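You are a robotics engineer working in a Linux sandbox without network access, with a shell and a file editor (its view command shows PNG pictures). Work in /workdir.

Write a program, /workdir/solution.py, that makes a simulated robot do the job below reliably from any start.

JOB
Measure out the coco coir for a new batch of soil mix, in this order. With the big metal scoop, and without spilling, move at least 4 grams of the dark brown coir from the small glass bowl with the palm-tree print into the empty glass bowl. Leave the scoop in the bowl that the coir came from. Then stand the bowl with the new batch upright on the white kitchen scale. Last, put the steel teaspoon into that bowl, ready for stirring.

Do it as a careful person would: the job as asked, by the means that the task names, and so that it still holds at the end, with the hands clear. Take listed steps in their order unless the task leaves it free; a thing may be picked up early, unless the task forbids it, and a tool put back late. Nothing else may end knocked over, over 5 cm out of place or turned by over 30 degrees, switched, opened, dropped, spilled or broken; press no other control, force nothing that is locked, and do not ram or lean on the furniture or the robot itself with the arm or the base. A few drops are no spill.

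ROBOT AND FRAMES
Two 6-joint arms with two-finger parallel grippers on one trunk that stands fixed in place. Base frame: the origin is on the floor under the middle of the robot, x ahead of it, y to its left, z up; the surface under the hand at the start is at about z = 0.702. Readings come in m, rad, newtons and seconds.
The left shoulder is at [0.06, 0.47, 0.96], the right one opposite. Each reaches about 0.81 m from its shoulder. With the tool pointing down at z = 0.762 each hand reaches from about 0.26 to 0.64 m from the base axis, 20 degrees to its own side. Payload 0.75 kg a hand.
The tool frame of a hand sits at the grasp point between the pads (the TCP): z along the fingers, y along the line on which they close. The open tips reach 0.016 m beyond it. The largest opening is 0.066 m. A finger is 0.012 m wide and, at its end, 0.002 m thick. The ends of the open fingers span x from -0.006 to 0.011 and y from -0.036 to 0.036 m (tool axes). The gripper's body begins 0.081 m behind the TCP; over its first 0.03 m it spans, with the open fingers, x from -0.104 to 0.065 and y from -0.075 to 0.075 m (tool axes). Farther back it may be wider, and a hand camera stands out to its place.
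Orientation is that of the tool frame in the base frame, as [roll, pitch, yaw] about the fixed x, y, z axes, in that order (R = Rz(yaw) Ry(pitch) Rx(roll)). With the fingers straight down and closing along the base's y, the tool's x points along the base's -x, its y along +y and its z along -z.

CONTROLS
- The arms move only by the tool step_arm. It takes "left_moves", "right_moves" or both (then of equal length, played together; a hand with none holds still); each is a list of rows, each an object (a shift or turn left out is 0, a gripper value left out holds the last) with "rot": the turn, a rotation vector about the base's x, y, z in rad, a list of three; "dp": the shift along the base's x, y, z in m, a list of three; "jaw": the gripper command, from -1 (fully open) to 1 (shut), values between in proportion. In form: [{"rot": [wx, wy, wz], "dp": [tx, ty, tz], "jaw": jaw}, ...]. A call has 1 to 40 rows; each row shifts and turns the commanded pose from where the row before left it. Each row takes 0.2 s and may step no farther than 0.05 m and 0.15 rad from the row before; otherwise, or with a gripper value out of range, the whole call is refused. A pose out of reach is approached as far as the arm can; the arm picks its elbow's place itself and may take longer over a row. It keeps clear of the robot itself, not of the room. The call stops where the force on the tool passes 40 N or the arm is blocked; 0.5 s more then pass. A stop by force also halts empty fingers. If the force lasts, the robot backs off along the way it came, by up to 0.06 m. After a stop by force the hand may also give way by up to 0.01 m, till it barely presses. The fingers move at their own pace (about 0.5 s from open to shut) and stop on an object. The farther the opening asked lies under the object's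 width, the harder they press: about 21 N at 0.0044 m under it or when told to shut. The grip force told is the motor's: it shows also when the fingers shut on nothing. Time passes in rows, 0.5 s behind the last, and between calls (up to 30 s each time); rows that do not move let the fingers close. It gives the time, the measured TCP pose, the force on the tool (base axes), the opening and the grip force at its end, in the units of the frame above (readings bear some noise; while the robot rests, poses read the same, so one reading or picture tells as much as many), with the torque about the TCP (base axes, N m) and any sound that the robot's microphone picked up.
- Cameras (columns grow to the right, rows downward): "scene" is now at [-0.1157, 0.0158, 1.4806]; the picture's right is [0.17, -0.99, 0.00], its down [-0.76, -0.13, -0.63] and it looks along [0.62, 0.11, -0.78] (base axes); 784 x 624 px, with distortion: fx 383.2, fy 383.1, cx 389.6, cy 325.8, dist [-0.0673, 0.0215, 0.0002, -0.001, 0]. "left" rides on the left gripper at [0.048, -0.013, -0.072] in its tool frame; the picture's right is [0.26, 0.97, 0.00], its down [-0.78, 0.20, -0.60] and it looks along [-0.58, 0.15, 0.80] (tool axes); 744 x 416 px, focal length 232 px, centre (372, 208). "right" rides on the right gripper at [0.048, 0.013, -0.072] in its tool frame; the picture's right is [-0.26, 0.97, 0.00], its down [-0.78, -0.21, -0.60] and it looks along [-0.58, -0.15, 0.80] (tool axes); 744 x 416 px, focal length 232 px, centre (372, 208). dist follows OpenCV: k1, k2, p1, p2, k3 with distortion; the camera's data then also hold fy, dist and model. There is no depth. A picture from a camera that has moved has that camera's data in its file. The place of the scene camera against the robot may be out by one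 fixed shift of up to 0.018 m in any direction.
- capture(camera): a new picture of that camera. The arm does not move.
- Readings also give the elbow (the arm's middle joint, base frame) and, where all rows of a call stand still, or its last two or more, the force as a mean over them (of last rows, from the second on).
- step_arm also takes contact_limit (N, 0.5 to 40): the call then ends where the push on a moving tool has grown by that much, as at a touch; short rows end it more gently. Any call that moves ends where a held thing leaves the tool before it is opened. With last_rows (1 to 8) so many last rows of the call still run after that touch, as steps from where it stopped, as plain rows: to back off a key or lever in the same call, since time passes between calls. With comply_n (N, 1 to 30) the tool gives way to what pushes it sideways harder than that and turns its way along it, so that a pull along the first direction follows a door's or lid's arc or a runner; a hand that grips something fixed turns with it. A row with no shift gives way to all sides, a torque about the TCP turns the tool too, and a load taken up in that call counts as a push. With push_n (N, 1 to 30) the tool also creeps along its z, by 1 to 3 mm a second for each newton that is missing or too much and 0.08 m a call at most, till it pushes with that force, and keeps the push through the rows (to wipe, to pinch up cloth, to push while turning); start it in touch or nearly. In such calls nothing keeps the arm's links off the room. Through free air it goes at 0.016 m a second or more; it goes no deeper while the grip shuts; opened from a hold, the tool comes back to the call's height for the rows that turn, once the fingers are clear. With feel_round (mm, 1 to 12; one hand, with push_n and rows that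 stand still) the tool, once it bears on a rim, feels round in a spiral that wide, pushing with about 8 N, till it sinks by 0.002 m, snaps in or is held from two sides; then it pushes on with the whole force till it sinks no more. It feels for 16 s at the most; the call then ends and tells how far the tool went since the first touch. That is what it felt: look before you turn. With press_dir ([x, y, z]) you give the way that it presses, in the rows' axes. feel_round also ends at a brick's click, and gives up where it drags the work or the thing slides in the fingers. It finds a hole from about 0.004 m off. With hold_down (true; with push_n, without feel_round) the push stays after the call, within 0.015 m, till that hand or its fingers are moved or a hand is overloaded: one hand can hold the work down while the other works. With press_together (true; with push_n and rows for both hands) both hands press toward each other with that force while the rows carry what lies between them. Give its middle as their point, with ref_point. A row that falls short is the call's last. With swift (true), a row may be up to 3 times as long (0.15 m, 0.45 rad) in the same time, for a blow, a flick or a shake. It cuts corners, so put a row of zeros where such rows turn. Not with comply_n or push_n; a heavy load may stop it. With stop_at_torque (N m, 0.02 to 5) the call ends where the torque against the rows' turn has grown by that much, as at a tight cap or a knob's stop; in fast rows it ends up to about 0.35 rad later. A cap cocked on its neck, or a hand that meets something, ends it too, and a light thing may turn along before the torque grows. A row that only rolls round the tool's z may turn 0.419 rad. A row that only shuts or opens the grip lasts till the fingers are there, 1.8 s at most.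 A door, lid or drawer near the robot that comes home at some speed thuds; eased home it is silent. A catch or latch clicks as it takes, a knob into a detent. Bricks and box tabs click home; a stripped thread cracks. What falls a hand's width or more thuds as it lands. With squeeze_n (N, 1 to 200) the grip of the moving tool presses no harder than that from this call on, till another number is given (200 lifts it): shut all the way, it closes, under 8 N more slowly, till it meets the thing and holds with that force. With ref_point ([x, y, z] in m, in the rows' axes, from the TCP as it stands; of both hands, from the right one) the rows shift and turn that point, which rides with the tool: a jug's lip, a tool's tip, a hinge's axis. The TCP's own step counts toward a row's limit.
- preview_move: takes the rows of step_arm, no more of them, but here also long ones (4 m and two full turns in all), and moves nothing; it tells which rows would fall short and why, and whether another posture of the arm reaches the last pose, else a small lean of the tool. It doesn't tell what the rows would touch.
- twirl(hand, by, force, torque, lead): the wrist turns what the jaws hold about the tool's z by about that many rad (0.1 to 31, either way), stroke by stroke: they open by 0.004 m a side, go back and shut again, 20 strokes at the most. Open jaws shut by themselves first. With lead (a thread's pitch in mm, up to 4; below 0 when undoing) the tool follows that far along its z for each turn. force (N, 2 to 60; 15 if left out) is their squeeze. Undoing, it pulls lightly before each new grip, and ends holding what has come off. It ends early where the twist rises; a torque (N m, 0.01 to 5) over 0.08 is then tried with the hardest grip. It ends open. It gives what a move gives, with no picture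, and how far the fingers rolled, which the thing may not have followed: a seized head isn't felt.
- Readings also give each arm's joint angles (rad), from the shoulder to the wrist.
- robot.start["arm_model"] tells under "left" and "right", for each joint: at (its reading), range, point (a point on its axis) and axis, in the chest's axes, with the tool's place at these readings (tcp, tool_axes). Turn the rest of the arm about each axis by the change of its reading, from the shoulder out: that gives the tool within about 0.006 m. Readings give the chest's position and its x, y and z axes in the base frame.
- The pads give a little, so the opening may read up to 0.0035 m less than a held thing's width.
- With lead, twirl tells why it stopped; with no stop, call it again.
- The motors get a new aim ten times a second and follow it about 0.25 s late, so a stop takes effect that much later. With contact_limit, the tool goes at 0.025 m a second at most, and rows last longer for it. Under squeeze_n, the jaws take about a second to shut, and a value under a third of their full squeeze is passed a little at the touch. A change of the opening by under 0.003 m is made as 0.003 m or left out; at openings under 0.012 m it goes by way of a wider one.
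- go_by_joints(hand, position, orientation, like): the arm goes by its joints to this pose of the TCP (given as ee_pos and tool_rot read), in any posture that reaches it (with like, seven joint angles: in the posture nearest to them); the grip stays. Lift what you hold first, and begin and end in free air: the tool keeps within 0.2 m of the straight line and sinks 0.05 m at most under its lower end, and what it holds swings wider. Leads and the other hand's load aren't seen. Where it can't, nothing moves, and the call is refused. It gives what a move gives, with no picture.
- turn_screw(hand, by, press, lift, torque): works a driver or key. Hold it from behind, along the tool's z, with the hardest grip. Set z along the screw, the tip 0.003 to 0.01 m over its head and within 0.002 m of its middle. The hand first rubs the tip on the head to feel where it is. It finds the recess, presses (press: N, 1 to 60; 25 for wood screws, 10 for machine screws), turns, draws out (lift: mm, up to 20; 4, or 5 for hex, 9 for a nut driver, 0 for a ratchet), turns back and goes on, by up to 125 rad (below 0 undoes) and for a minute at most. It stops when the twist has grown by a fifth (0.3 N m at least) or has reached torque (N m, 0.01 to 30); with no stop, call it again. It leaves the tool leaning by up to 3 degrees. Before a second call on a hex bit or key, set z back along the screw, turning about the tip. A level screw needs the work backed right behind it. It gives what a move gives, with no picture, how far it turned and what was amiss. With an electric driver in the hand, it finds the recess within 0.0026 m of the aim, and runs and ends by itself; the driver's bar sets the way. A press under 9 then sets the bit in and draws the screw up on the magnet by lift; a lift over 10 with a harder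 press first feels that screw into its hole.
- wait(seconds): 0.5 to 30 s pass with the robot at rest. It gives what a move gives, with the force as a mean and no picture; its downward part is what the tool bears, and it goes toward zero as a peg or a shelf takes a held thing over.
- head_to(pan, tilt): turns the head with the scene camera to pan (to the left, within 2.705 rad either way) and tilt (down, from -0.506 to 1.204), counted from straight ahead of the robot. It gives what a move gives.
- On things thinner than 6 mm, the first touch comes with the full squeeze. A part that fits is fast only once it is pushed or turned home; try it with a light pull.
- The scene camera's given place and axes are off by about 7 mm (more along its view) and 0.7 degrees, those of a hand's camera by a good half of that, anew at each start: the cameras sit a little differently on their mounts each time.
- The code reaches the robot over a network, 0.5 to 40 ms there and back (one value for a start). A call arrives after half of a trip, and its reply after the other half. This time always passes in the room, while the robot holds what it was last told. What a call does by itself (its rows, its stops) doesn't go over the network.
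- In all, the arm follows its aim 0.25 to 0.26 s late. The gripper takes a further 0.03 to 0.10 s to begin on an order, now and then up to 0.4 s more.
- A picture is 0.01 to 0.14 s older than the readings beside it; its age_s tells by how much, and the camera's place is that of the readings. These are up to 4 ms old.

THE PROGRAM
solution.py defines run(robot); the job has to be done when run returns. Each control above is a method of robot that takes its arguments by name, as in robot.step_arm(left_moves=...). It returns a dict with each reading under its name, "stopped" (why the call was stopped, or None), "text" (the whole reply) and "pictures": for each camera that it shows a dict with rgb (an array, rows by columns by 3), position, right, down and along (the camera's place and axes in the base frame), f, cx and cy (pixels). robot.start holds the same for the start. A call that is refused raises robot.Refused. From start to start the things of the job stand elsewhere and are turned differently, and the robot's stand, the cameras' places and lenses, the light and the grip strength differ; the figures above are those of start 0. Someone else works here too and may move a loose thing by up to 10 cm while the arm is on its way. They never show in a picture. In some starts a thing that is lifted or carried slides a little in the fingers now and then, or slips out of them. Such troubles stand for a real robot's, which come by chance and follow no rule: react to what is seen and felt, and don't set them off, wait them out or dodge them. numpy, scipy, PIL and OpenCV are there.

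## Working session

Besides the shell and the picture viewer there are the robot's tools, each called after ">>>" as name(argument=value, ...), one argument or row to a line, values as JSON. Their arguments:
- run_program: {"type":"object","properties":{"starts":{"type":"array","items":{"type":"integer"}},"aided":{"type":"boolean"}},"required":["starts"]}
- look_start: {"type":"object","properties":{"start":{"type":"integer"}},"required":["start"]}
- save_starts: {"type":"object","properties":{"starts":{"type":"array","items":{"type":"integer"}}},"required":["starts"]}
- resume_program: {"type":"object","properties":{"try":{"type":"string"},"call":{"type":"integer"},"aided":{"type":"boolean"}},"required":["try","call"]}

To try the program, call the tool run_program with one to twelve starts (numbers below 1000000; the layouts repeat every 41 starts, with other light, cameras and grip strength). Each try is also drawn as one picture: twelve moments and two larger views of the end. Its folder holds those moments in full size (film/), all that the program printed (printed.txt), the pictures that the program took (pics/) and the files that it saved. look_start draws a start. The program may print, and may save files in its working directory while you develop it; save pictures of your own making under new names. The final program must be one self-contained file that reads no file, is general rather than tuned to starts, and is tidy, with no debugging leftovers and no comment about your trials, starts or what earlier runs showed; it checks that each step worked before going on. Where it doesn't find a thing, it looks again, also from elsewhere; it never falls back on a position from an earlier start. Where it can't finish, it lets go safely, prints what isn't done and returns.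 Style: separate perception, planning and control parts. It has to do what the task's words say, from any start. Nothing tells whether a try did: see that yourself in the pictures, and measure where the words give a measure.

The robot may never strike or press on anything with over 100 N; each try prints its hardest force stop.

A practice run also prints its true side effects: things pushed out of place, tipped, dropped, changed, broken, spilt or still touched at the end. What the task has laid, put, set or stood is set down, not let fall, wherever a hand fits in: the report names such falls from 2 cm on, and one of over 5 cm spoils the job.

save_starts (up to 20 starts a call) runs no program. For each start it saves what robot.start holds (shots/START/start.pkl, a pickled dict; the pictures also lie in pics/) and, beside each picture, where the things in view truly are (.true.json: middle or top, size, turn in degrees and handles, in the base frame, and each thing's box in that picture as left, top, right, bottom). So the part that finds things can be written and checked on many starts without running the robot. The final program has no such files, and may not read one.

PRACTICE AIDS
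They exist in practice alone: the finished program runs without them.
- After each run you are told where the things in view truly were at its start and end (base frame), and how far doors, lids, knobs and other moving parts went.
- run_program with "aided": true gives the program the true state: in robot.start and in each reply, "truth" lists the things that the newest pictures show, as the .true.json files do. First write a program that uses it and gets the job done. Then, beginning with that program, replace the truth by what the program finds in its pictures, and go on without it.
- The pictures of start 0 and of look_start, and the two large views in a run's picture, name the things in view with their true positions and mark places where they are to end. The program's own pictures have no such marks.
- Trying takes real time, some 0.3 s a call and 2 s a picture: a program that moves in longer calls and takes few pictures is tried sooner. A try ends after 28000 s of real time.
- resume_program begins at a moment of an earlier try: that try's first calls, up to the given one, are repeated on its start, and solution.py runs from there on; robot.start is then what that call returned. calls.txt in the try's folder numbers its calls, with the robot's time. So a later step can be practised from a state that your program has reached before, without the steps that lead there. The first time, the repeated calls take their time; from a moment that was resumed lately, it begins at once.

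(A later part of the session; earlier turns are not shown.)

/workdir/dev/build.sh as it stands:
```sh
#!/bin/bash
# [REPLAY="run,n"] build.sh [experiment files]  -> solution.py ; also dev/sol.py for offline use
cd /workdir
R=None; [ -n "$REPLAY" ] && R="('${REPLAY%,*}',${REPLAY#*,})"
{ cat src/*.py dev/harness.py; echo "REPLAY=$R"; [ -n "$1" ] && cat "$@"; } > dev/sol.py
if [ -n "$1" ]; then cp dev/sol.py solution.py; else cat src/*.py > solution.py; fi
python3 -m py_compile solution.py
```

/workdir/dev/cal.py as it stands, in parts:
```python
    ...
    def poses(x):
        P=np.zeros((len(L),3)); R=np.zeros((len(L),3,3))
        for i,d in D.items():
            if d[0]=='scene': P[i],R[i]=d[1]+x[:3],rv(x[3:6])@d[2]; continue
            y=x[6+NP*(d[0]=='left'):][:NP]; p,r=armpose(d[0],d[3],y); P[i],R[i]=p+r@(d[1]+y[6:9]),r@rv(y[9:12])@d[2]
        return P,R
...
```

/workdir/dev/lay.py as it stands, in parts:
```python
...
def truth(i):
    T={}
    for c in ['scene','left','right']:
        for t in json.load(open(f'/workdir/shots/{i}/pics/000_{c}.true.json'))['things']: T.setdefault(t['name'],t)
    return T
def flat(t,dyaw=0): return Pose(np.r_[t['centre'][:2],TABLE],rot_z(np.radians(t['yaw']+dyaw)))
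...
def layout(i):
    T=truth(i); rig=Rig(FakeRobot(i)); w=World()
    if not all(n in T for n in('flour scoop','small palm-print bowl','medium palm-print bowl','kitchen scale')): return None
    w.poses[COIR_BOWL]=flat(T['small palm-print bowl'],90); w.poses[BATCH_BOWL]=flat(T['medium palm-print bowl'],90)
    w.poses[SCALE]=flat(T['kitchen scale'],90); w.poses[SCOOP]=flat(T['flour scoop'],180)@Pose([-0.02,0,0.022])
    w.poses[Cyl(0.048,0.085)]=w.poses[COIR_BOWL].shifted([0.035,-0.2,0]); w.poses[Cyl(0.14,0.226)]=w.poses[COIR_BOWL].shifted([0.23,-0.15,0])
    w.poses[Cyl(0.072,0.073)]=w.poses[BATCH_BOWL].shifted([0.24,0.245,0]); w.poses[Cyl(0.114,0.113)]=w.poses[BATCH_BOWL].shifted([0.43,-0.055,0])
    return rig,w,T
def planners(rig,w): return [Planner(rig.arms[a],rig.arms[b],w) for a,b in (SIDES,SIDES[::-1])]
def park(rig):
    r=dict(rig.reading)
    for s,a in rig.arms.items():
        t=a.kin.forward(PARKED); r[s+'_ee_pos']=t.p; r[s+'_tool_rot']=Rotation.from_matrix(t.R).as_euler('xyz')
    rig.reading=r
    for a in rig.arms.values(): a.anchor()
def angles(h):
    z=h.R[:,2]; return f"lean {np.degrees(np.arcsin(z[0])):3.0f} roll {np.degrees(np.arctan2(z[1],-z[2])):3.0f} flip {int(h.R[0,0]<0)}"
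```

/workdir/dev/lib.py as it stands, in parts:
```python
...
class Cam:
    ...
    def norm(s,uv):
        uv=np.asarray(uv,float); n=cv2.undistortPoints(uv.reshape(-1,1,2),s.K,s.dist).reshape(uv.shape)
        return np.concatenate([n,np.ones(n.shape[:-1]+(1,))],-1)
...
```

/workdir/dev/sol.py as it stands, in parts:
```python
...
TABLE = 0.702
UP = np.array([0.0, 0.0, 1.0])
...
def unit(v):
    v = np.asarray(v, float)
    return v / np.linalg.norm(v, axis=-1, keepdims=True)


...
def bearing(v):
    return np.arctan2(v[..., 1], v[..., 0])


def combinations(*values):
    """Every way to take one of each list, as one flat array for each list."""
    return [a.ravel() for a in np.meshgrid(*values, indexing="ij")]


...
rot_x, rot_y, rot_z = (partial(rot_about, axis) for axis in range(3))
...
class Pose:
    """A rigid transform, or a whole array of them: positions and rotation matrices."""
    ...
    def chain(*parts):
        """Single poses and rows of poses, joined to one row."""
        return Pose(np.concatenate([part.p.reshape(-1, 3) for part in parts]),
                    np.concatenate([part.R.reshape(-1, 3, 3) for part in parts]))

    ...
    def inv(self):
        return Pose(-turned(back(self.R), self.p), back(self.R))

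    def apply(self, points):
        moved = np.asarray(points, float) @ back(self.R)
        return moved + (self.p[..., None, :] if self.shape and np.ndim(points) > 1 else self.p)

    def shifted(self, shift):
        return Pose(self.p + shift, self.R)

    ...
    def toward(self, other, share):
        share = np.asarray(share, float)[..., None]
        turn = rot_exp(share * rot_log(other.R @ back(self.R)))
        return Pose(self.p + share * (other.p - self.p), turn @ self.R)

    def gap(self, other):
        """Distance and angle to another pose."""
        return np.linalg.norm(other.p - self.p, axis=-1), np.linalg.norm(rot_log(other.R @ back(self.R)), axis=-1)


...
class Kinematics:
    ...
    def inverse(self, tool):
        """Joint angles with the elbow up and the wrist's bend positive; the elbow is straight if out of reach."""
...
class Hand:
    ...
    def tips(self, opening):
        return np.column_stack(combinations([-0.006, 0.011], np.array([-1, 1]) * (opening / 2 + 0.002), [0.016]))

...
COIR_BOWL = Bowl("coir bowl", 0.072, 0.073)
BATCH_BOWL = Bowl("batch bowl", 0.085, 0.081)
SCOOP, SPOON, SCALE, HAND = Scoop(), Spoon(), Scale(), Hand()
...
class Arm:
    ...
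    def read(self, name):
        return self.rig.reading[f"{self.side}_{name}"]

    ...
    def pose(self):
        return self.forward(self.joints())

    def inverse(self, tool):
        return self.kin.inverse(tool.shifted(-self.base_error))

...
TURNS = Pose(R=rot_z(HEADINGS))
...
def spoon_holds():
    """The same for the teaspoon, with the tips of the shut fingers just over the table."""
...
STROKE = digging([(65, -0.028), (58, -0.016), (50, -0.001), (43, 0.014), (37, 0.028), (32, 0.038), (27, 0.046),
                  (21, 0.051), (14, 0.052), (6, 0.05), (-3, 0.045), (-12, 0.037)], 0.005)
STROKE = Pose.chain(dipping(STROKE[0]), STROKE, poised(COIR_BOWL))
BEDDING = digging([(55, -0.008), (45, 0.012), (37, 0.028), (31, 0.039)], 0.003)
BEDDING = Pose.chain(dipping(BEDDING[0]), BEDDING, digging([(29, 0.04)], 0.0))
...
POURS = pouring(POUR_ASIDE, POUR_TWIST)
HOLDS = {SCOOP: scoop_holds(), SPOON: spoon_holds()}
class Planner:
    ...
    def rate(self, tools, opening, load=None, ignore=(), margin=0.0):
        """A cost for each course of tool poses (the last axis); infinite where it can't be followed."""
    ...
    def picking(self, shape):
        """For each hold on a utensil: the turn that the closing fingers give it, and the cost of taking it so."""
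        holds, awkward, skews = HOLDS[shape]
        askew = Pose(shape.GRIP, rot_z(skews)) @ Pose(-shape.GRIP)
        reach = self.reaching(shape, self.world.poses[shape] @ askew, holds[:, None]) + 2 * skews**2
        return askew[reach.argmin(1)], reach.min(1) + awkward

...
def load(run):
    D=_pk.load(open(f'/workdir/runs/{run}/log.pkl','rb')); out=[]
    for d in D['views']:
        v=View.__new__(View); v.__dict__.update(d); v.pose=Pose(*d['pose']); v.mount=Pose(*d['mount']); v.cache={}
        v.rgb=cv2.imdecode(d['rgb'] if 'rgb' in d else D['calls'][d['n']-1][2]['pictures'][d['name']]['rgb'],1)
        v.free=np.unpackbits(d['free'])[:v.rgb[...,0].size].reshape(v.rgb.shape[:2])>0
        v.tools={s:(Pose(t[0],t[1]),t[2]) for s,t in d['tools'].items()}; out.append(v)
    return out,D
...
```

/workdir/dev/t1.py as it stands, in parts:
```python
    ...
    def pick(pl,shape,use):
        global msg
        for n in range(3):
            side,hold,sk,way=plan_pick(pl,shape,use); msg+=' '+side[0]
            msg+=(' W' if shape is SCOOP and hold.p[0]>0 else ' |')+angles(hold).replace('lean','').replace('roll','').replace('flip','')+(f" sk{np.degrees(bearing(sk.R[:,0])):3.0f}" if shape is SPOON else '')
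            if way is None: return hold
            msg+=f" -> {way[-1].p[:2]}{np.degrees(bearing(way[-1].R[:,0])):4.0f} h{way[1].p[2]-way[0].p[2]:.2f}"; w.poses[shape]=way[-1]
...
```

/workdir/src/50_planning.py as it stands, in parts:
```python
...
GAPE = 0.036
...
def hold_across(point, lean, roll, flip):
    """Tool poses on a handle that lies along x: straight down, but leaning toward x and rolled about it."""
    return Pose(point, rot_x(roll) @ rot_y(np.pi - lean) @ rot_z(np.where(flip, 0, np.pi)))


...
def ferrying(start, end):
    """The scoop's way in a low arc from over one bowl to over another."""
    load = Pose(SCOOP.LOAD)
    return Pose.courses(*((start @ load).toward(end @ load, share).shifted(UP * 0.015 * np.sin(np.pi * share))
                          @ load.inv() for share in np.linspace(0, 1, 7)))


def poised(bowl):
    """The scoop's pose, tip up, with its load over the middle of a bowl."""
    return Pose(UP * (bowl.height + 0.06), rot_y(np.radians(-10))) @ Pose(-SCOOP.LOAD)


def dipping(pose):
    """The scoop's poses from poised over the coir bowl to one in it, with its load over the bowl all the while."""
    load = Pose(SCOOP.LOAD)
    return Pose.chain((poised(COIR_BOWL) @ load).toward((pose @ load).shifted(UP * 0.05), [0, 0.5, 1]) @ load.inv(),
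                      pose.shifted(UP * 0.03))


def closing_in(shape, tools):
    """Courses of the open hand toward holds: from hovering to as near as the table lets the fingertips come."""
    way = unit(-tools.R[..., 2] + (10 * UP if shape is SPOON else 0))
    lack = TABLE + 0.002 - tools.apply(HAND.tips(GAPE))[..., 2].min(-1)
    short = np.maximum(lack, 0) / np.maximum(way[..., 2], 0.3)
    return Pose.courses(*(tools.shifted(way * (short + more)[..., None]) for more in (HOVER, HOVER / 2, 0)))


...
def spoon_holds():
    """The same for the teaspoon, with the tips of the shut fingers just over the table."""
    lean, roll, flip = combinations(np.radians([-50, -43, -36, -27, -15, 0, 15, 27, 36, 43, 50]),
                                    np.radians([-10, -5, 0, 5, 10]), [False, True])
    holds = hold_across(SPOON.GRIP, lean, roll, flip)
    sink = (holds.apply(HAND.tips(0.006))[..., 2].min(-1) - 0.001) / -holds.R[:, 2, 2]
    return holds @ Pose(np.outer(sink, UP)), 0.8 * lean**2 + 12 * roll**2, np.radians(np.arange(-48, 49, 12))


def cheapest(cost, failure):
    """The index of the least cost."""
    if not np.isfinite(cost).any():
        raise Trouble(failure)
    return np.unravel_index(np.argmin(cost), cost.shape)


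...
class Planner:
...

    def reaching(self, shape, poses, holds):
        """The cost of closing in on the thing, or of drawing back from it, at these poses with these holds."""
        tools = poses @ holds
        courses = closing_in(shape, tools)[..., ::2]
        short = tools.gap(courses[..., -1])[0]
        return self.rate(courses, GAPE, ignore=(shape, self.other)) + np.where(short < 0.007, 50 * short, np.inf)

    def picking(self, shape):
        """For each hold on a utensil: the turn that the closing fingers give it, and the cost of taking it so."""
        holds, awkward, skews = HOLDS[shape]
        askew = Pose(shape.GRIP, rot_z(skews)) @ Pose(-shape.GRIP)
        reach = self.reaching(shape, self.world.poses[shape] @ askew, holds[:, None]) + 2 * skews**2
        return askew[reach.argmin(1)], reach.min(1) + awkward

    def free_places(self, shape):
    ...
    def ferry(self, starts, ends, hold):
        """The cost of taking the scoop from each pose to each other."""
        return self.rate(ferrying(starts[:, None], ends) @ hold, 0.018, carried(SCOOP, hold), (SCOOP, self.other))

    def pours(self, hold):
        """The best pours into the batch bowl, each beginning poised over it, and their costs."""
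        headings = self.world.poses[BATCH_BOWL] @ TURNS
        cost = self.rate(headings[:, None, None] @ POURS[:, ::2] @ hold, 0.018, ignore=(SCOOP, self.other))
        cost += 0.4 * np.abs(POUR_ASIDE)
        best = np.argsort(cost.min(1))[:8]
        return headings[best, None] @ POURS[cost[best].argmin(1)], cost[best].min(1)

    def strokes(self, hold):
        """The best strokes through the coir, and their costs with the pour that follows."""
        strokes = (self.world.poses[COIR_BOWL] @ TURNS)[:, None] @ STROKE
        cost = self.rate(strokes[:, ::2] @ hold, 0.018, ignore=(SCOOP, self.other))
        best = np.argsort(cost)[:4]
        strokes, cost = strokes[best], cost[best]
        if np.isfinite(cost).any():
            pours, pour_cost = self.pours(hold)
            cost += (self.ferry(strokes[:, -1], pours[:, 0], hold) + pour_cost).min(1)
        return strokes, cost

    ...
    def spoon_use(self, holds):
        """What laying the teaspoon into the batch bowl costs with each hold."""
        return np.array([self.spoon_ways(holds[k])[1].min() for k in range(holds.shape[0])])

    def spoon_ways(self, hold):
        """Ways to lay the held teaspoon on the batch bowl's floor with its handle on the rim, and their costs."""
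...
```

View /workdir/start0/pics/000_scene.png

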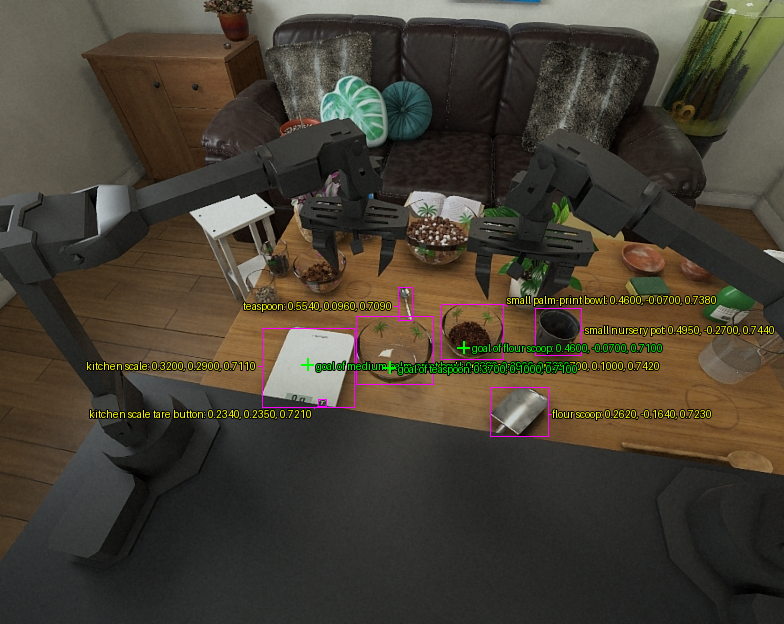

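```bash
cd /workdir; export OMP_NUM_THREADS=1 OPENBLAS_NUM_THREADS=1; dev/build.sh dev/stub.py dev/trace.py; cat > dev/t4.py <<'E'
from lay import *
for i in map(int,sys.argv[1:]):
    rig,w,T=layout(i); park(rig); R,L=planners(rig,w)
    print(i,w.poses[COIR_BOWL].p,w.poses[BATCH_BOWL].p)
    holds=HOLDS[SCOOP][0]
    for k in range(40):
        hold=holds[k]
        strokes=(w.poses[COIR_BOWL]@TURNS)[:,None]@STROKE
        c=R.rate(strokes[:,::2]@hold,0.018,ignore=(SCOOP,R.other))
        room=R.arm.room(R.arm.inverse(strokes@hold))
        b=room.min(1).argmax()
        pours,pc=R.pours(hold)
        hs=w.poses[BATCH_BOWL]@TURNS
        proom=R.arm.room(R.arm.inverse(hs[:,None,None]@POURS@hold)).reshape(-1,9); pb=proom.min(1).argmax()
        st,cc=R.strokes(hold)
        print(k,angles(hold),f"x{hold.p[0]:.3f} stroke {c.min():.2f} room {room[b].min():.2f}@{room[b].argmin()} pour {pc.min():.2f} room {proom[pb].min():.2f}@{proom[pb].argmin()} all {cc.min():.2f}")
E
cd dev; python3 t4.py 0
```

```text
0 [ 0.46  -0.07   0.702] [0.37  0.1   0.702]
0 lean   0 roll -15 flip 0 x-0.019 stroke inf room 0.33@4 pour 0.92 room 0.27@8 all inf
1 lean   0 roll -15 flip 1 x-0.014 stroke inf room 0.32@4 pour inf room 0.33@8 all inf
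2 lean   0 roll   0 flip 0 x-0.019 stroke inf room 0.11@0 pour 0.48 room 0.29@8 all inf
3 lean   0 roll   0 flip 1 x-0.014 stroke inf room 0.12@4 pour 1.35 room 0.31@1 all inf
4 lean   0 roll  15 flip 0 x-0.019 stroke inf room 0.33@4 pour 0.47 room 0.29@8 all inf
5 lean   0 roll  15 flip 1 x-0.014 stroke inf room 0.32@4 pour 1.50 room 0.31@8 all inf
6 lean   0 roll  30 flip 0 x-0.019 stroke inf room 0.24@12 pour 0.48 room 0.29@8 all inf
7 lean   0 roll  30 flip 1 x-0.014 stroke inf room 0.24@13 pour inf room 0.32@8 all inf
8 lean  10 roll -15 flip 0 x-0.020 stroke inf room 0.31@4 pour 0.47 room 0.41@8 all inf
9 lean  10 roll -15 flip 1 x-0.015 stroke inf room 0.32@15 pour 0.53 room 0.40@8 all inf
10 lean  10 roll   0 flip 0 x-0.020 stroke inf room -0.03@2 pour 0.18 room 0.39@8 all inf
11 lean  10 roll   0 flip 1 x-0.015 stroke inf room -0.02@0 pour 0.57 room 0.40@8 all inf
12 lean  10 roll  15 flip 0 x-0.020 stroke inf room 0.31@4 pour 0.25 room 0.38@8 all inf
13 lean  10 roll  15 flip 1 x-0.015 stroke inf room 0.32@15 pour 0.55 room 0.39@8 all inf
14 lean  10 roll  30 flip 0 x-0.020 stroke inf room 0.26@11 pour 0.37 room 0.35@8 all inf
15 lean  10 roll  30 flip 1 x-0.015 stroke inf room 0.25@11 pour 0.51 room 0.42@8 all inf
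16 lean  20 roll -15 flip 0 x-0.020 stroke inf room 0.38@4 pour 0.21 room 0.38@6 all inf
17 lean  20 roll -15 flip 1 x-0.016 stroke inf room 0.37@4 pour 0.20 room 0.49@8 all inf
18 lean  20 roll   0 flip 0 x-0.020 stroke inf room 0.06@2 pour 0.15 room 0.46@8 all inf
19 lean  20 roll   0 flip 1 x-0.016 stroke inf room 0.06@2 pour 0.15 room 0.45@8 all inf
20 lean  20 roll  15 flip 0 x-0.020 stroke inf room 0.38@4 pour 0.24 room 0.42@0 all inf
21 lean  20 roll  15 flip 1 x-0.016 stroke inf room 0.37@4 pour 0.32 room 0.48@8 all inf
22 lean  20 roll  30 flip 0 x-0.020 stroke inf room 0.31@9 pour 0.30 room 0.44@8 all inf
23 lean  20 roll  30 flip 1 x-0.016 stroke inf room 0.31@9 pour 0.30 room 0.43@8 all inf
24 lean  30 roll -15 flip 0 x-0.020 stroke inf room 0.39@4 pour 0.22 room 0.47@8 all inf
25 lean  30 roll -15 flip 1 x-0.016 stroke inf room 0.38@4 pour 0.38 room 0.48@1 all inf
26 lean  30 roll   0 flip 0 x-0.020 stroke inf room 0.13@2 pour 0.18 room 0.46@0 all inf
27 lean  30 roll   0 flip 1 x-0.016 stroke inf room 0.14@2 pour 0.33 room 0.46@0 all inf
28 lean  30 roll  15 flip 0 x-0.020 stroke inf room 0.39@4 pour 0.17 room 0.49@8 all inf
29 lean  30 roll  15 flip 1 x-0.016 stroke inf room 0.38@4 pour 0.37 room 0.47@8 all inf
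30 lean  30 roll  30 flip 0 x-0.020 stroke inf room 0.33@10 pour 0.31 room 0.52@8 all inf
31 lean  30 roll  30 flip 1 x-0.016 stroke inf room 0.29@15 pour 0.17 room 0.50@8 all inf
32 lean  40 roll -15 flip 0 x-0.020 stroke inf room 0.46@4 pour 0.42 room 0.47@6 all inf
33 lean  40 roll -15 flip 1 x-0.016 stroke inf room 0.45@4 pour 0.21 room 0.47@6 all inf
34 lean  40 roll   0 flip 0 x-0.020 stroke inf room 0.17@2 pour 0.18 room 0.46@4 all inf
35 lean  40 roll   0 flip 1 x-0.016 stroke inf room 0.17@2 pour 0.18 room 0.46@4 all inf
36 lean  40 roll  15 flip 0 x-0.020 stroke inf room 0.46@4 pour 0.16 room 0.51@5 all inf
37 lean  40 roll  15 flip 1 x-0.016 stroke inf room 0.45@4 pour 0.29 room 0.51@5 all inf
38 lean  40 roll  30 flip 0 x-0.020 stroke inf room 0.34@15 pour 0.29 room 0.49@7 all inf
39 lean  40 roll  30 flip 1 x-0.016 stroke inf room 0.28@2 pour 0.26 room 0.49@7 all inf
```

```bash
cd /workdir; export OMP_NUM_THREADS=1 OPENBLAS_NUM_THREADS=1; python3 - <<'E'
s=open('src/50_planning.py').read()
s=s.replace("""    return Pose.chain((poised(COIR_BOWL) @ load).toward((pose @ load).shifted(UP * 0.05), [0, 0.5, 1]) @ load.inv(),
                      pose.shifted(UP * 0.03))""","""    turning = (poised(COIR_BOWL) @ load).toward((pose @ load).shifted(UP * 0.05), np.linspace(0, 1, 5))
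    return Pose.chain(turning @ load.inv(), pose.shifted(UP * 0.025))""")
open('src/50_planning.py','w').write(s)
E
dev/build.sh dev/stub.py dev/trace.py; cd dev; (python3 t1.py $(seq 0 20) > /tmp/a.txt &  python3 t1.py $(seq 21 40) > /tmp/b.txt; wait); cat /tmp/a.txt /tmp/b.txt
```

```text
 0 [ 0.246 -0.152] -38 r W   0  -10  1 -> [ 0.326 -0.152] -90 h0.01 r |  10   15  0 c1.1 st -45 bed 0.9 || spoon [0.554 0.096] l |  27   -5  0 sk-12 3s
 1 [ 0.31  -0.331]  51 r |  10   15  0 c0.5 st -45 bed 1.3 || spoon [ 0.554 -0.057] r |  27   -5  1 sk-36 -> [ 0.354 -0.017]  15 h0.01 l |  27    0  1 sk-12 2s
 2 [ 0.276 -0.327]  96 r |  10   15  0 c0.6 st -36 bed 0.8 || spoon [0.53 0.1 ] l |  15   -5  0 sk 12 2s
 3 [ 0.319 -0.244]  56 r |  10   15  0 c0.7 st -45 bed 1.1 || spoon [0.606 0.088] l | -36    0  0 sk 12 -> [0.406 0.048]-180 h0.04 l |  15    0  0 sk 12 3s
 4 [ 0.264 -0.156] -93 r |  20  -15  1 c1.3 st -30 bed 0.2 || spoon [0.588 0.11 ] l |  27    5  1 sk 48 2s
 5 [ 0.224 -0.227]  56 r W   0   10  1 -> [ 0.304 -0.267] 105 h0.01 r |  10   15  0 c0.7 st -45 bed 0.9 || spoon [0.578 0.045] l |  36   -5  1 sk-24 4s
 6 [ 0.317 -0.141] -84 r |  20    0  1 c1.0 st -30 bed 0.3 || spoon [0.531 0.095] l |  27    0  1 sk  0 1s
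 7 [ 0.325 -0.178]-147 r |  10   15  1 c1.0 st -45 bed 1.1 || spoon [0.61 0.09] l | -43    5  0 sk-24 -> [0.41 0.05]-165 h0.01 l |  15    0  0 sk  0 3s
 8 [ 0.273 -0.311]  99 r |  30   15  0 c1.1 st  75 bed 0.9 || spoon [0.493 0.012] l |  27    0  1 sk-12 1s
 9 [ 0.248 -0.116] -88 r W   0  -10  0 -> [ 0.328 -0.156] -90 h0.01 r |  10   15  0 c0.7 st -45 bed 1.1 || spoon [0.603 0.103] l |  27    0  1 sk  0 2s
10 [ 0.271 -0.42 ]  94 r |  30   15  0 c1.0 st  75 bed 0.6 || spoon [ 0.497 -0.021] l |  36    0  1 sk  0 2s
11 [ 0.285 -0.363] -67 r |  10  -15  0 c1.1 st -45 bed 0.3 || spoon [0.48 0.05] l |  15   -5  0 sk 12 3s
12 [ 0.239 -0.117] -18 r W   0  -10  1 -> [ 0.319 -0.157]-105 h0.01 r |  10   15  0 c1.1 st -45 bed 0.9 || spoon [0.557 0.107] l |  27   -5  1 sk-24 3s
13 [ 0.31 -0.2 ] -90 r |  10    0  1 c1.3 st -64 bed 0.2 || spoon [0.542 0.059] l |  27    0  1 sk  0 1s
14 [ 0.241 -0.346] -47 r W   0  -10  1 -> [ 0.321 -0.346] -75 h0.01 r |  20    0  0 c0.5 st  75 bed 0.1 || spoon [ 0.552 -0.054] r | -27    0  0 sk  0 -> [ 0.352 -0.094] -75 h0.04 l |  27    0  1 sk  0 4s
15 [ 0.279 -0.189] 105 r |   0   30  0 c1.7 st -45 bed 1.6 || spoon [0.638 0.153] l | -27  -10  0 sk 12 -> [0.518 0.193]  30 h0.01 l |  15    0  1 sk  0 2s
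16 [ 0.231 -0.212]  20 r W   0   10  1 -> [ 0.271 -0.212]  90 h0.01 r |  10   15  0 c0.7 st -45 bed 0.9 || spoon [0.579 0.058] l |  27    5  1 sk 12 3s
17 [ 0.298 -0.18 ] -99 r |  20    0  1 c0.5 st -36 bed 0.3 || spoon [0.606 0.16 ] l | -27    5  0 sk  0 -> [0.526 0.36 ] -60 h0.10 l |  15    0  0 sk  0 2s
18 [ 0.264 -0.149]-163 r |  10   15  0 c1.1 st -45 bed 0.9 || spoon [0.583 0.159] l |  27    0  1 sk-12 1s
19 [ 0.251 -0.218]-135 r |  10    0  0 c0.9 st -45 bed 0.4 || spoon [0.566 0.044] l | -36   -5  0 sk 12 -> [0.366 0.004]  30 h0.04 l |  15    0  0 sk-12 2s
20 [ 0.267 -0.267]  44 r W   0   10  1 -> [ 0.307 -0.267] 120 h0.01 r |  20    0  1 c0.5 st -33 bed 0.2 || spoon [0.53 0.15] l |  15   -5  0 sk 12 4s
21 [ 0.27  -0.158] 176 r |  10   15  0 c1.1 st -45 bed 0.9 || spoon [0.581 0.134] l |  27    0  1 sk-12 1s
22 [ 0.313 -0.156]-102 r |   0    0  0 -> [ 0.353 -0.156]-135 h0.01 r |   0   30  0 c1.7 st -45 bed 1.6 || spoon [0.622 0.16 ] l |  27   -5  1 sk-36 3s
23 [ 0.268 -0.162]-113 r |   0  -15  0 -> [ 0.308 -0.242]-120 h0.01 r |  10   15  0 c1.1 st -45 bed 0.9 || spoon [0.543 0.098] l |  27    0  1 sk  0 2s
24 [ 0.264 -0.144]-103 r |  10  -15  1 c1.8 st  90 bed 0.3 || spoon [0.555 0.108] l |  27    0  1 sk  0 2s
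25 [ 0.309 -0.351] 101 r |  10   15  0 c0.7 st -45 bed 0.9 || spoon [ 0.537 -0.013] l | -36    0  0 sk  0 -> [ 0.337 -0.013]-165 h0.01 l |  15    0  0 sk 12 2s
26 [ 0.238 -0.295]  86 r W   0   10  1 -> [ 0.318 -0.335] 120 h0.01 r |  20    0  0 c0.5 st  81 bed 0.1 || spoon [ 0.568 -0.024] r | -36    0  0 sk-12 -> [ 0.368 -0.064] -75 h0.01 l |  15    0  1 sk  0 4s
27 [ 0.31  -0.271]  66 r |  10   15  0 c0.7 st -45 bed 1.1 || spoon [0.582 0.085] l | -27    0  0 sk  0 -> [0.382 0.045]  15 h0.04 l |  15    0  0 sk  0 2s
28 [ 0.231 -0.252] -18 r W   0  -10  1 -> [ 0.311 -0.252] -75 h0.01 r |  10    0  0 c0.9 st -45 bed 0.4 || spoon [0.582 0.063] l | -36   10  0 sk-24 -> [ 0.382 -0.017]-150 h0.01 l |  15    0  0 sk 24 5s
29 [ 0.261 -0.165] -81 r W   0  -10  0 -> [ 0.341 -0.245] -75 h0.01 r |  40    0  1 c0.5 st  75 bed 0.2 || spoon [ 0.58  -0.019] TROUBLE the teaspoon can't be picked up where it lies 3s
30 [ 0.26  -0.118] -55 r W   0  -10  0 -> [ 0.34  -0.118] -90 h0.01 r |  10   15  0 c1.7 st -42 bed 1.5 || spoon [0.636 0.205] l |  27    0  1 sk  0 2s
31 [ 0.282 -0.234]  32 r W   0   10  1 -> [ 0.282 -0.234]  90 h0.01 r |  10   15  0 c0.7 st -45 bed 1.1 || spoon [0.518 0.231] l |  15   -5  0 sk-12 4s
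32 [ 0.234 -0.17 ] -19 r W   0  -10  1 -> [ 0.314 -0.17 ]-105 h0.01 r |  10   15  0 c1.1 st -45 bed 0.9 || spoon [0.545 0.161] l |   0    5  0 sk  0 3s
33 [ 0.235 -0.195]  33 r W   0   10  1 -> [ 0.315 -0.195] 120 h0.01 r |  20    0  1 c1.0 st -30 bed 0.3 || spoon [0.48 0.15] l |  15   -5  0 sk  0 3s
34 [ 0.228 -0.121] -38 r W   0  -10  1 -> [ 0.348 -0.161] -75 h0.01 r |  10   15  0 c1.1 st -45 bed 0.9 || spoon [0.582 0.116] l |  27    0  1 sk 12 2s
35 [ 0.28  -0.206]-110 r |  20  -15  1 c1.7 st  90 bed 0.4 || spoon [0.596 0.162] l | -27    5  0 sk-12 -> [0.436 0.122]-150 h0.01 l |  15    0  0 sk  0 2s
36 [ 0.274 -0.262]   9 r W   0  -10  1 -> [ 0.354 -0.262]  60 h0.01 r |  10   15  0 c0.7 st -45 bed 1.1 || spoon [0.53 0.15] l |  15   -5  0 sk 12 3s
37 [ 0.255 -0.28 ] 126 r |  20    0  1 c0.9 st -29 bed 0.2 || spoon [0.54  0.049] l |  27    0  1 sk  0 1s
38 [ 0.269 -0.241] -57 r W   0  -10  0 -> [ 0.309 -0.241] -75 h0.01 r |  10    0  0 c0.9 st -45 bed 0.4 || spoon [0.597 0.036] l | -43   -5  0 sk 24 -> [0.477 0.076]  60 h0.01 l |  15    0  0 sk-12 4s
39 [ 0.241 -0.193]   0 r W   0  -10  1 -> [ 0.321 -0.273]-105 h0.01 r |  10   15  0 c0.7 st -45 bed 0.9 || spoon [0.568 0.065] l |  27    5  1 sk 48 3s
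40 [ 0.221 -0.274]  58 r W   0   10  0 -> [ 0.301 -0.434] 120 h0.01 r |  20    0  0 c1.0 st  75 bed 0.2 || spoon [0.54  0.096] l | -27    0  0 sk  0 -> [0.42  0.056]-150 h0.01 l |  15    0  0 sk 12 4s
```

```bash
cd /workdir; export OMP_NUM_THREADS=1 OPENBLAS_NUM_THREADS=1; cat > dev/t5.py <<'E'
from lay import *
for i in range(41):
    T=truth(i); t=T.get('teaspoon'); print(i,t['centre'][:2],round(t['yaw']),end=' | ')
print()
import sol
for i in map(int,sys.argv[1:]):
    rig,w,T=layout(i); park(rig); R,L=planners(rig,w); w.poses[SPOON]=flat(T['teaspoon']); w.poses[BATCH_BOWL]=Pose(w.poses[SCALE].apply(SCALE.PAN)); w.poses[SCOOP]=w.poses[COIR_BOWL]@Pose(R=rot_z(0.5))@BEDDING[-1]
    print(i,w.poses[SPOON].p,w.poses[COIR_BOWL].p)
    for gx in (-0.045,-0.025,-0.005,0.015):
        SPOON.GRIP=np.array([gx,0,0.01]); HOLDS[SPOON]=spoon_holds()
        for p in (R,L):
            sk,c=p.picking(SPOON); k=c.argmin(); print(gx,p.arm.side,round(c[k],2),angles(HOLDS[SPOON][0][k]),round(np.degrees(bearing(sk[k].R[:,0]))))
E
cd dev; python3 t5.py 29 38 1 15
```

```text
0 [0.554, 0.096] 19 | 1 [0.554, -0.057] 84 | 2 [0.53, 0.1] -90 | 3 [0.606, 0.088] 127 | 4 [0.588, 0.11] -135 | 5 [0.578, 0.045] 21 | 6 [0.531, 0.095] -58 | 7 [0.61, 0.09] -163 | 8 [0.493, 0.012] -23 | 9 [0.603, 0.103] -33 | 10 [0.497, -0.021] -36 | 11 [0.48, 0.05] -90 | 12 [0.557, 0.107] 57 | 13 [0.542, 0.059] -26 | 14 [0.552, -0.054] -150 | 15 [0.638, 0.153] 103 | 16 [0.579, 0.058] -86 | 17 [0.606, 0.16] -176 | 18 [0.583, 0.159] 27 | 19 [0.566, 0.044] 120 | 20 [0.53, 0.15] -90 | 21 [0.581, 0.134] 22 | 22 [0.622, 0.16] 56 | 23 [0.543, 0.098] -45 | 24 [0.555, 0.108] -69 | 25 [0.537, -0.013] 134 | 26 [0.568, -0.024] -118 | 27 [0.582, 0.085] 144 | 28 [0.582, 0.063] -159 | 29 [0.58, -0.019] -124 | 30 [0.636, 0.205] -29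 | 31 [0.518, 0.231] -97 | 32 [0.545, 0.161] -159 | 33 [0.48, 0.15] -90 | 34 [0.582, 0.116] -81 | 35 [0.596, 0.162] -158 | 36 [0.53, 0.15] -90 | 37 [0.54, 0.049] -59 | 38 [0.597, 0.036] 104 | 39 [0.568, 0.065] -133 | 40 [0.54, 0.096] 178 | 
29 [ 0.58  -0.019  0.702] [ 0.51  -0.17   0.702]
-0.045 right inf lean -50 roll -10 flip 0 -48
-0.045 left inf lean -50 roll -10 flip 0 -48
-0.025 right inf lean -50 roll -10 flip 0 -48
-0.025 left inf lean -50 roll -10 flip 0 -48
-0.005 right inf lean -50 roll -10 flip 0 -48
-0.005 left inf lean -50 roll -10 flip 0 -48
0.015 right 3.5 lean -36 roll   5 flip 1 -36
0.015 left inf lean -50 roll -10 flip 0 -48
38 [0.597 0.036 0.702] [ 0.46  -0.17   0.702]
-0.045 right inf lean -50 roll -10 flip 0 -48
-0.045 left inf lean -50 roll -10 flip 0 -48
-0.025 right inf lean -50 roll -10 flip 0 -48
-0.025 left inf lean -50 roll -10 flip 0 -48
-0.005 right inf lean -50 roll -10 flip 0 -48
-0.005 left 2.24 lean -36 roll  -5 flip 0 24
0.015 right inf lean -50 roll -10 flip 0 -48
0.015 left 2.26 lean -36 roll -10 flip 0 12
1 [ 0.554 -0.057  0.702] [ 0.51  -0.22   0.702]
-0.045 right 1.96 lean  15 roll  -5 flip 0 0
-0.045 left inf lean -50 roll -10 flip 0 -48
-0.025 right 2.15 lean  15 roll  -5 flip 0 0
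-0.025 left inf lean -50 roll -10 flip 0 -48
-0.005 right 2.46 lean  15 roll -10 flip 1 -12
-0.005 left inf lean -50 roll -10 flip 0 -48
0.015 right 2.18 lean  27 roll  -5 flip 1 -24
0.015 left inf lean -50 roll -10 flip 0 -48
15 [0.638 0.153 0.702] [ 0.51  -0.02   0.702]
-0.045 right inf lean -50 roll -10 flip 0 -48
-0.045 left 2.08 lean -43 roll  -5 flip 0 24
-0.025 right inf lean -50 roll -10 flip 0 -48
-0.025 left 1.83 lean -43 roll  -5 flip 0 24
-0.005 right inf lean -50 roll -10 flip 0 -48
-0.005 left 1.58 lean -36 roll  -5 flip 0 12
0.015 right inf lean -50 roll -10 flip 0 -48
0.015 left 1.36 lean -36 roll  -5 flip 0 12
```

```bash
cd /workdir; export OMP_NUM_THREADS=1 OPENBLAS_NUM_THREADS=1; python3 - <<'E'
s=open('src/50_planning.py').read()
def rep(a,b):
    global s
    assert s.count(a)==1,(a,s.count(a)); s=s.replace(a,b)
rep('''def closing_in(shape, tools):
    """Courses of the open hand toward holds: from hovering to as near as the table lets the fingertips come."""
    way = unit(-tools.R[..., 2] + (10 * UP if shape is SPOON else 0))
    lack = TABLE + 0.002 - tools.apply(HAND.tips(GAPE))[..., 2].min(-1)
''','''def gape_for(askew):
    """How wide the fingers open for a thing that lies askew between them."""
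    return GAPE if abs(bearing(askew.R[:, 0])) < 0.5 else 1.5 * GAPE


def closing_in(shape, tools, gape=GAPE):
    """Courses of the open hand toward holds: from hovering to as near as the table lets the fingertips come."""
    way = unit(-tools.R[..., 2] + (10 * UP if shape is SPOON else 0))
    lack = TABLE + 0.002 - tools.apply(HAND.tips(gape))[..., 2].min(-1)
''')
rep('''    lean, roll, flip = combinations(np.radians([-50, -43, -36, -27, -15, 0, 15, 27, 36, 43, 50]),
                                    np.radians([-10, -5, 0, 5, 10]), [False, True])
    holds = hold_across(SPOON.GRIP, lean, roll, flip)
    sink = (holds.apply(HAND.tips(0.006))[..., 2].min(-1) - 0.001) / -holds.R[:, 2, 2]
    return holds @ Pose(np.outer(sink, UP)), 0.8 * lean**2 + 12 * roll**2, np.radians(np.arange(-48, 49, 12))
''','''    x, lean, roll, flip = combinations([-0.035, -0.008, 0.012], np.radians([-52, -44, -36, -27, -15, 0, 15, 27, 36, 44, 52]),
                                       np.radians([-10, -5, 0, 5, 10]), [False, True])
    holds = hold_across(np.c_[x, 0 * x, 0.005 + 0 * x], lean, roll, flip)
    holds = holds @ Pose([0, 0, -0.012])
    holds = holds.shifted(np.outer(0.001 - holds.apply(HAND.tips(0.006))[..., 2].min(-1), UP))
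    return holds, 0.8 * lean**2 + 12 * roll**2 + 20 * np.abs(x + 0.008), np.radians(np.arange(-56, 57, 14))
''')
rep('''    def reaching(self, shape, poses, holds):
        """The cost of closing in on the thing, or of drawing back from it, at these poses with these holds."""
        tools = poses @ holds
        courses = closing_in(shape, tools)[..., ::2]
        short = tools.gap(courses[..., -1])[0]
        return self.rate(courses, GAPE, ignore=(shape, self.other)) + np.where(short < 0.007, 50 * short, np.inf)
''','''    def reaching(self, shape, poses, holds, gape=GAPE):
        """The cost of closing in on the thing, or of drawing back from it, at these poses with these holds."""
        tools = poses @ holds
        courses = closing_in(shape, tools, gape)[..., ::2]
        short = np.linalg.norm(tools.p - courses[..., -1].p, axis=-1)
        return self.rate(courses, gape, ignore=(shape, self.other)) + np.where(short < 0.007, 80 * short, np.inf)
''')
rep('''        askew = Pose(shape.GRIP, rot_z(skews)) @ Pose(-shape.GRIP)
        reach = self.reaching(shape, self.world.poses[shape] @ askew, holds[:, None]) + 2 * skews**2
        return askew[reach.argmin(1)], reach.min(1) + awkward
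''','''        pivots = holds.apply([0, 0, 0.012]) * [1, 0, 0]
        askew = Pose(pivots, rot_z(skews)[:, None]) @ Pose(-pivots)
        reach = np.array([self.reaching(shape, self.world.poses[shape] @ askew[k], holds, gape_for(askew[k, 0]))
                          + 2 * skew**2 for k, skew in enumerate(skews)])
        return askew[reach.argmin(0), np.arange(len(awkward))], reach.min(0) + awkward
''')
rep('''    def pours(self, hold):''','''    def joining(self, ways, cost, hold):
        """The best of these ways of the scoop, from where it is now: the ferry to its start, and the way."""
        here = self.world.poses[SCOOP]
        best, = cheapest(cost + self.ferry(here[None], ways[:, 0], hold)[0], "the scoop can't be brought there")
        return ferrying(here, ways[best, 0]), ways[best]

    def pours(self, hold):''')
rep('''        return np.array([self.spoon_ways(holds[k])[1].min() for k in range(holds.shape[0])])
''','''        return self.spoon_ways(holds[:, None, None])[1].min(-1)
''')
rep("""        best = np.argsort(cost)[:4]
""","""        best = np.argsort(cost)[:6]
""")
open('src/50_planning.py','w').write(s)
E
dev/build.sh dev/stub.py dev/trace.py; cd dev; sed -i 's/sk{np.degrees(bearing(sk.R\[:,0\])):3.0f}"/sk{np.degrees(bearing(sk.R[:,0])):3.0f} x{hold.apply([0,0,0.012])[0]:.3f}"/' t1.py; (python3 t1.py $(seq 0 20) > /tmp/a.txt &  python3 t1.py $(seq 21 40) > /tmp/b.txt; wait); cat /tmp/a.txt /tmp/b.txt | sed 's/^\(...\).*|| spoon/\1/'
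```

```text
 0  [0.554 0.096] l |  27    0  1 sk-28 x-0.008 3s
 1  [ 0.554 -0.057] r |  27   -5  1 sk-28 x0.012 -> [ 0.354 -0.017]  30 h0.01 l |  15   -5  0 sk  0 x-0.008 4s
 2  [0.53 0.1 ] l |  15   -5  0 sk  0 x-0.008 3s
 3  [0.606 0.088] l | -36    0  0 sk 14 x0.012 -> [0.406 0.048]-165 h0.04 l |  15    0  0 sk  0 x-0.008 5s
 4  [0.588 0.11 ] l |  15   10  1 sk 42 x-0.008 4s
 5  [0.578 0.045] l |  36    0  1 sk-28 x-0.008 5s
 6  [0.531 0.095] l |  27    0  1 sk  0 x-0.008 2s
 7  [0.61 0.09] l | -36    5  0 sk-28 x-0.008 -> [0.41 0.05]-165 h0.01 l |   0    0  0 sk 14 x-0.008 5s
 8  [0.493 0.012] l |  27    0  1 sk  0 x-0.008 2s
 9  [0.603 0.103] l |  27    0  1 sk  0 x-0.008 3s
10  [ 0.497 -0.021] l |  27    0  1 sk  0 x-0.008 2s
11  [0.48 0.05] l |  15   -5  0 sk  0 x-0.008 3s
12  [0.557 0.107] l |  15   -5  0 sk-28 x-0.008 4s
13  [0.542 0.059] l |  27    0  1 sk  0 x-0.008 2s
14  [ 0.552 -0.054] r | -27    0  0 sk  0 x-0.008 -> [ 0.352 -0.094] -75 h0.04 l |  27    0  1 sk  0 x-0.008 5s
15  [0.638 0.153] l | -36   -5  0 sk 14 x-0.008 -> [0.518 0.193]  45 h0.01 l |  15    0  1 sk  0 x-0.008 3s
16  [0.579 0.058] l |  27    5  1 sk 14 x-0.008 4s
17  [0.606 0.16 ] l | -27    0  0 sk-14 x-0.008 -> [0.526 0.36 ] -75 h0.10 l |  15    0  0 sk  0 x-0.008 3s
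18  [0.583 0.159] l |  27    0  1 sk-14 x-0.008 1s
19  [0.566 0.044] l | -27    0  0 sk 14 x-0.008 -> [0.366 0.004]  30 h0.01 l |  15    0  0 sk-14 x-0.008 3s
20  [0.53 0.15] l |  15   -5  0 sk  0 x-0.008 4s
21  [0.581 0.134] l |  27    0  1 sk-14 x-0.008 1s
22  [0.622 0.16 ] l |  27   -5  1 sk-42 x-0.008 3s
23  [0.543 0.098] l |  27    0  1 sk  0 x-0.008 3s
24  [0.555 0.108] l |  15    0  1 sk 14 x-0.008 3s
25  [ 0.537 -0.013] l | -36    0  0 sk  0 x-0.008 -> [ 0.337 -0.013]-165 h0.01 l |   0    0  0 sk  0 x-0.008 4s
26  [ 0.568 -0.024] r | -36    0  0 sk-14 x-0.008 -> [ 0.368 -0.064] -75 h0.01 l |  15    0  1 sk  0 x-0.008 5s
27  [0.582 0.085] l | -36    0  0 sk  0 x-0.008 -> [0.382 0.045]-165 h0.04 l |   0    0  0 sk  0 x-0.008 3s
28  [0.582 0.063] l | -36    5  0 sk-28 x-0.008 -> [0.382 0.023]-150 h0.04 l |  15    0  0 sk  0 x-0.008 6s
29  [ 0.58  -0.019] r | -36   10  0 sk-28 x0.012 -> [ 0.38  -0.019] -75 h0.04 l |  15    0  1 sk  0 x-0.008 5s
30  [0.636 0.205] l |  27    0  1 sk  0 x-0.008 2s
31  [0.518 0.231] l |  15   -5  0 sk  0 x-0.008 5s
32  [0.545 0.161] l |   0    5  0 sk  0 x-0.008 4s
33  [0.48 0.15] l |   0    0  0 sk 14 x-0.008 4s
34  [0.582 0.116] l |  27    0  1 sk 14 x-0.008 3s
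35  [0.596 0.162] l | -27    0  0 sk-14 x-0.008 -> [0.436 0.122]-150 h0.01 l |  15    0  0 sk  0 x-0.008 4s
36  [0.53 0.15] l |  15   -5  0 sk  0 x-0.008 4s
37  [0.54  0.049] l |  27    0  1 sk  0 x-0.008 2s
38  [0.597 0.036] l | -44   -5  0 sk 28 x-0.008 -> [0.477 0.076]  60 h0.01 l |  15    0  0 sk-14 x-0.008 6s
39  [0.568 0.065] l |  27    5  1 sk 56 x-0.008 4s
40  [0.54  0.096] l | -27    0  0 sk  0 x-0.008 -> [0.42  0.056]-150 h0.01 l |  15    0  0 sk  0 x-0.008 5s
```

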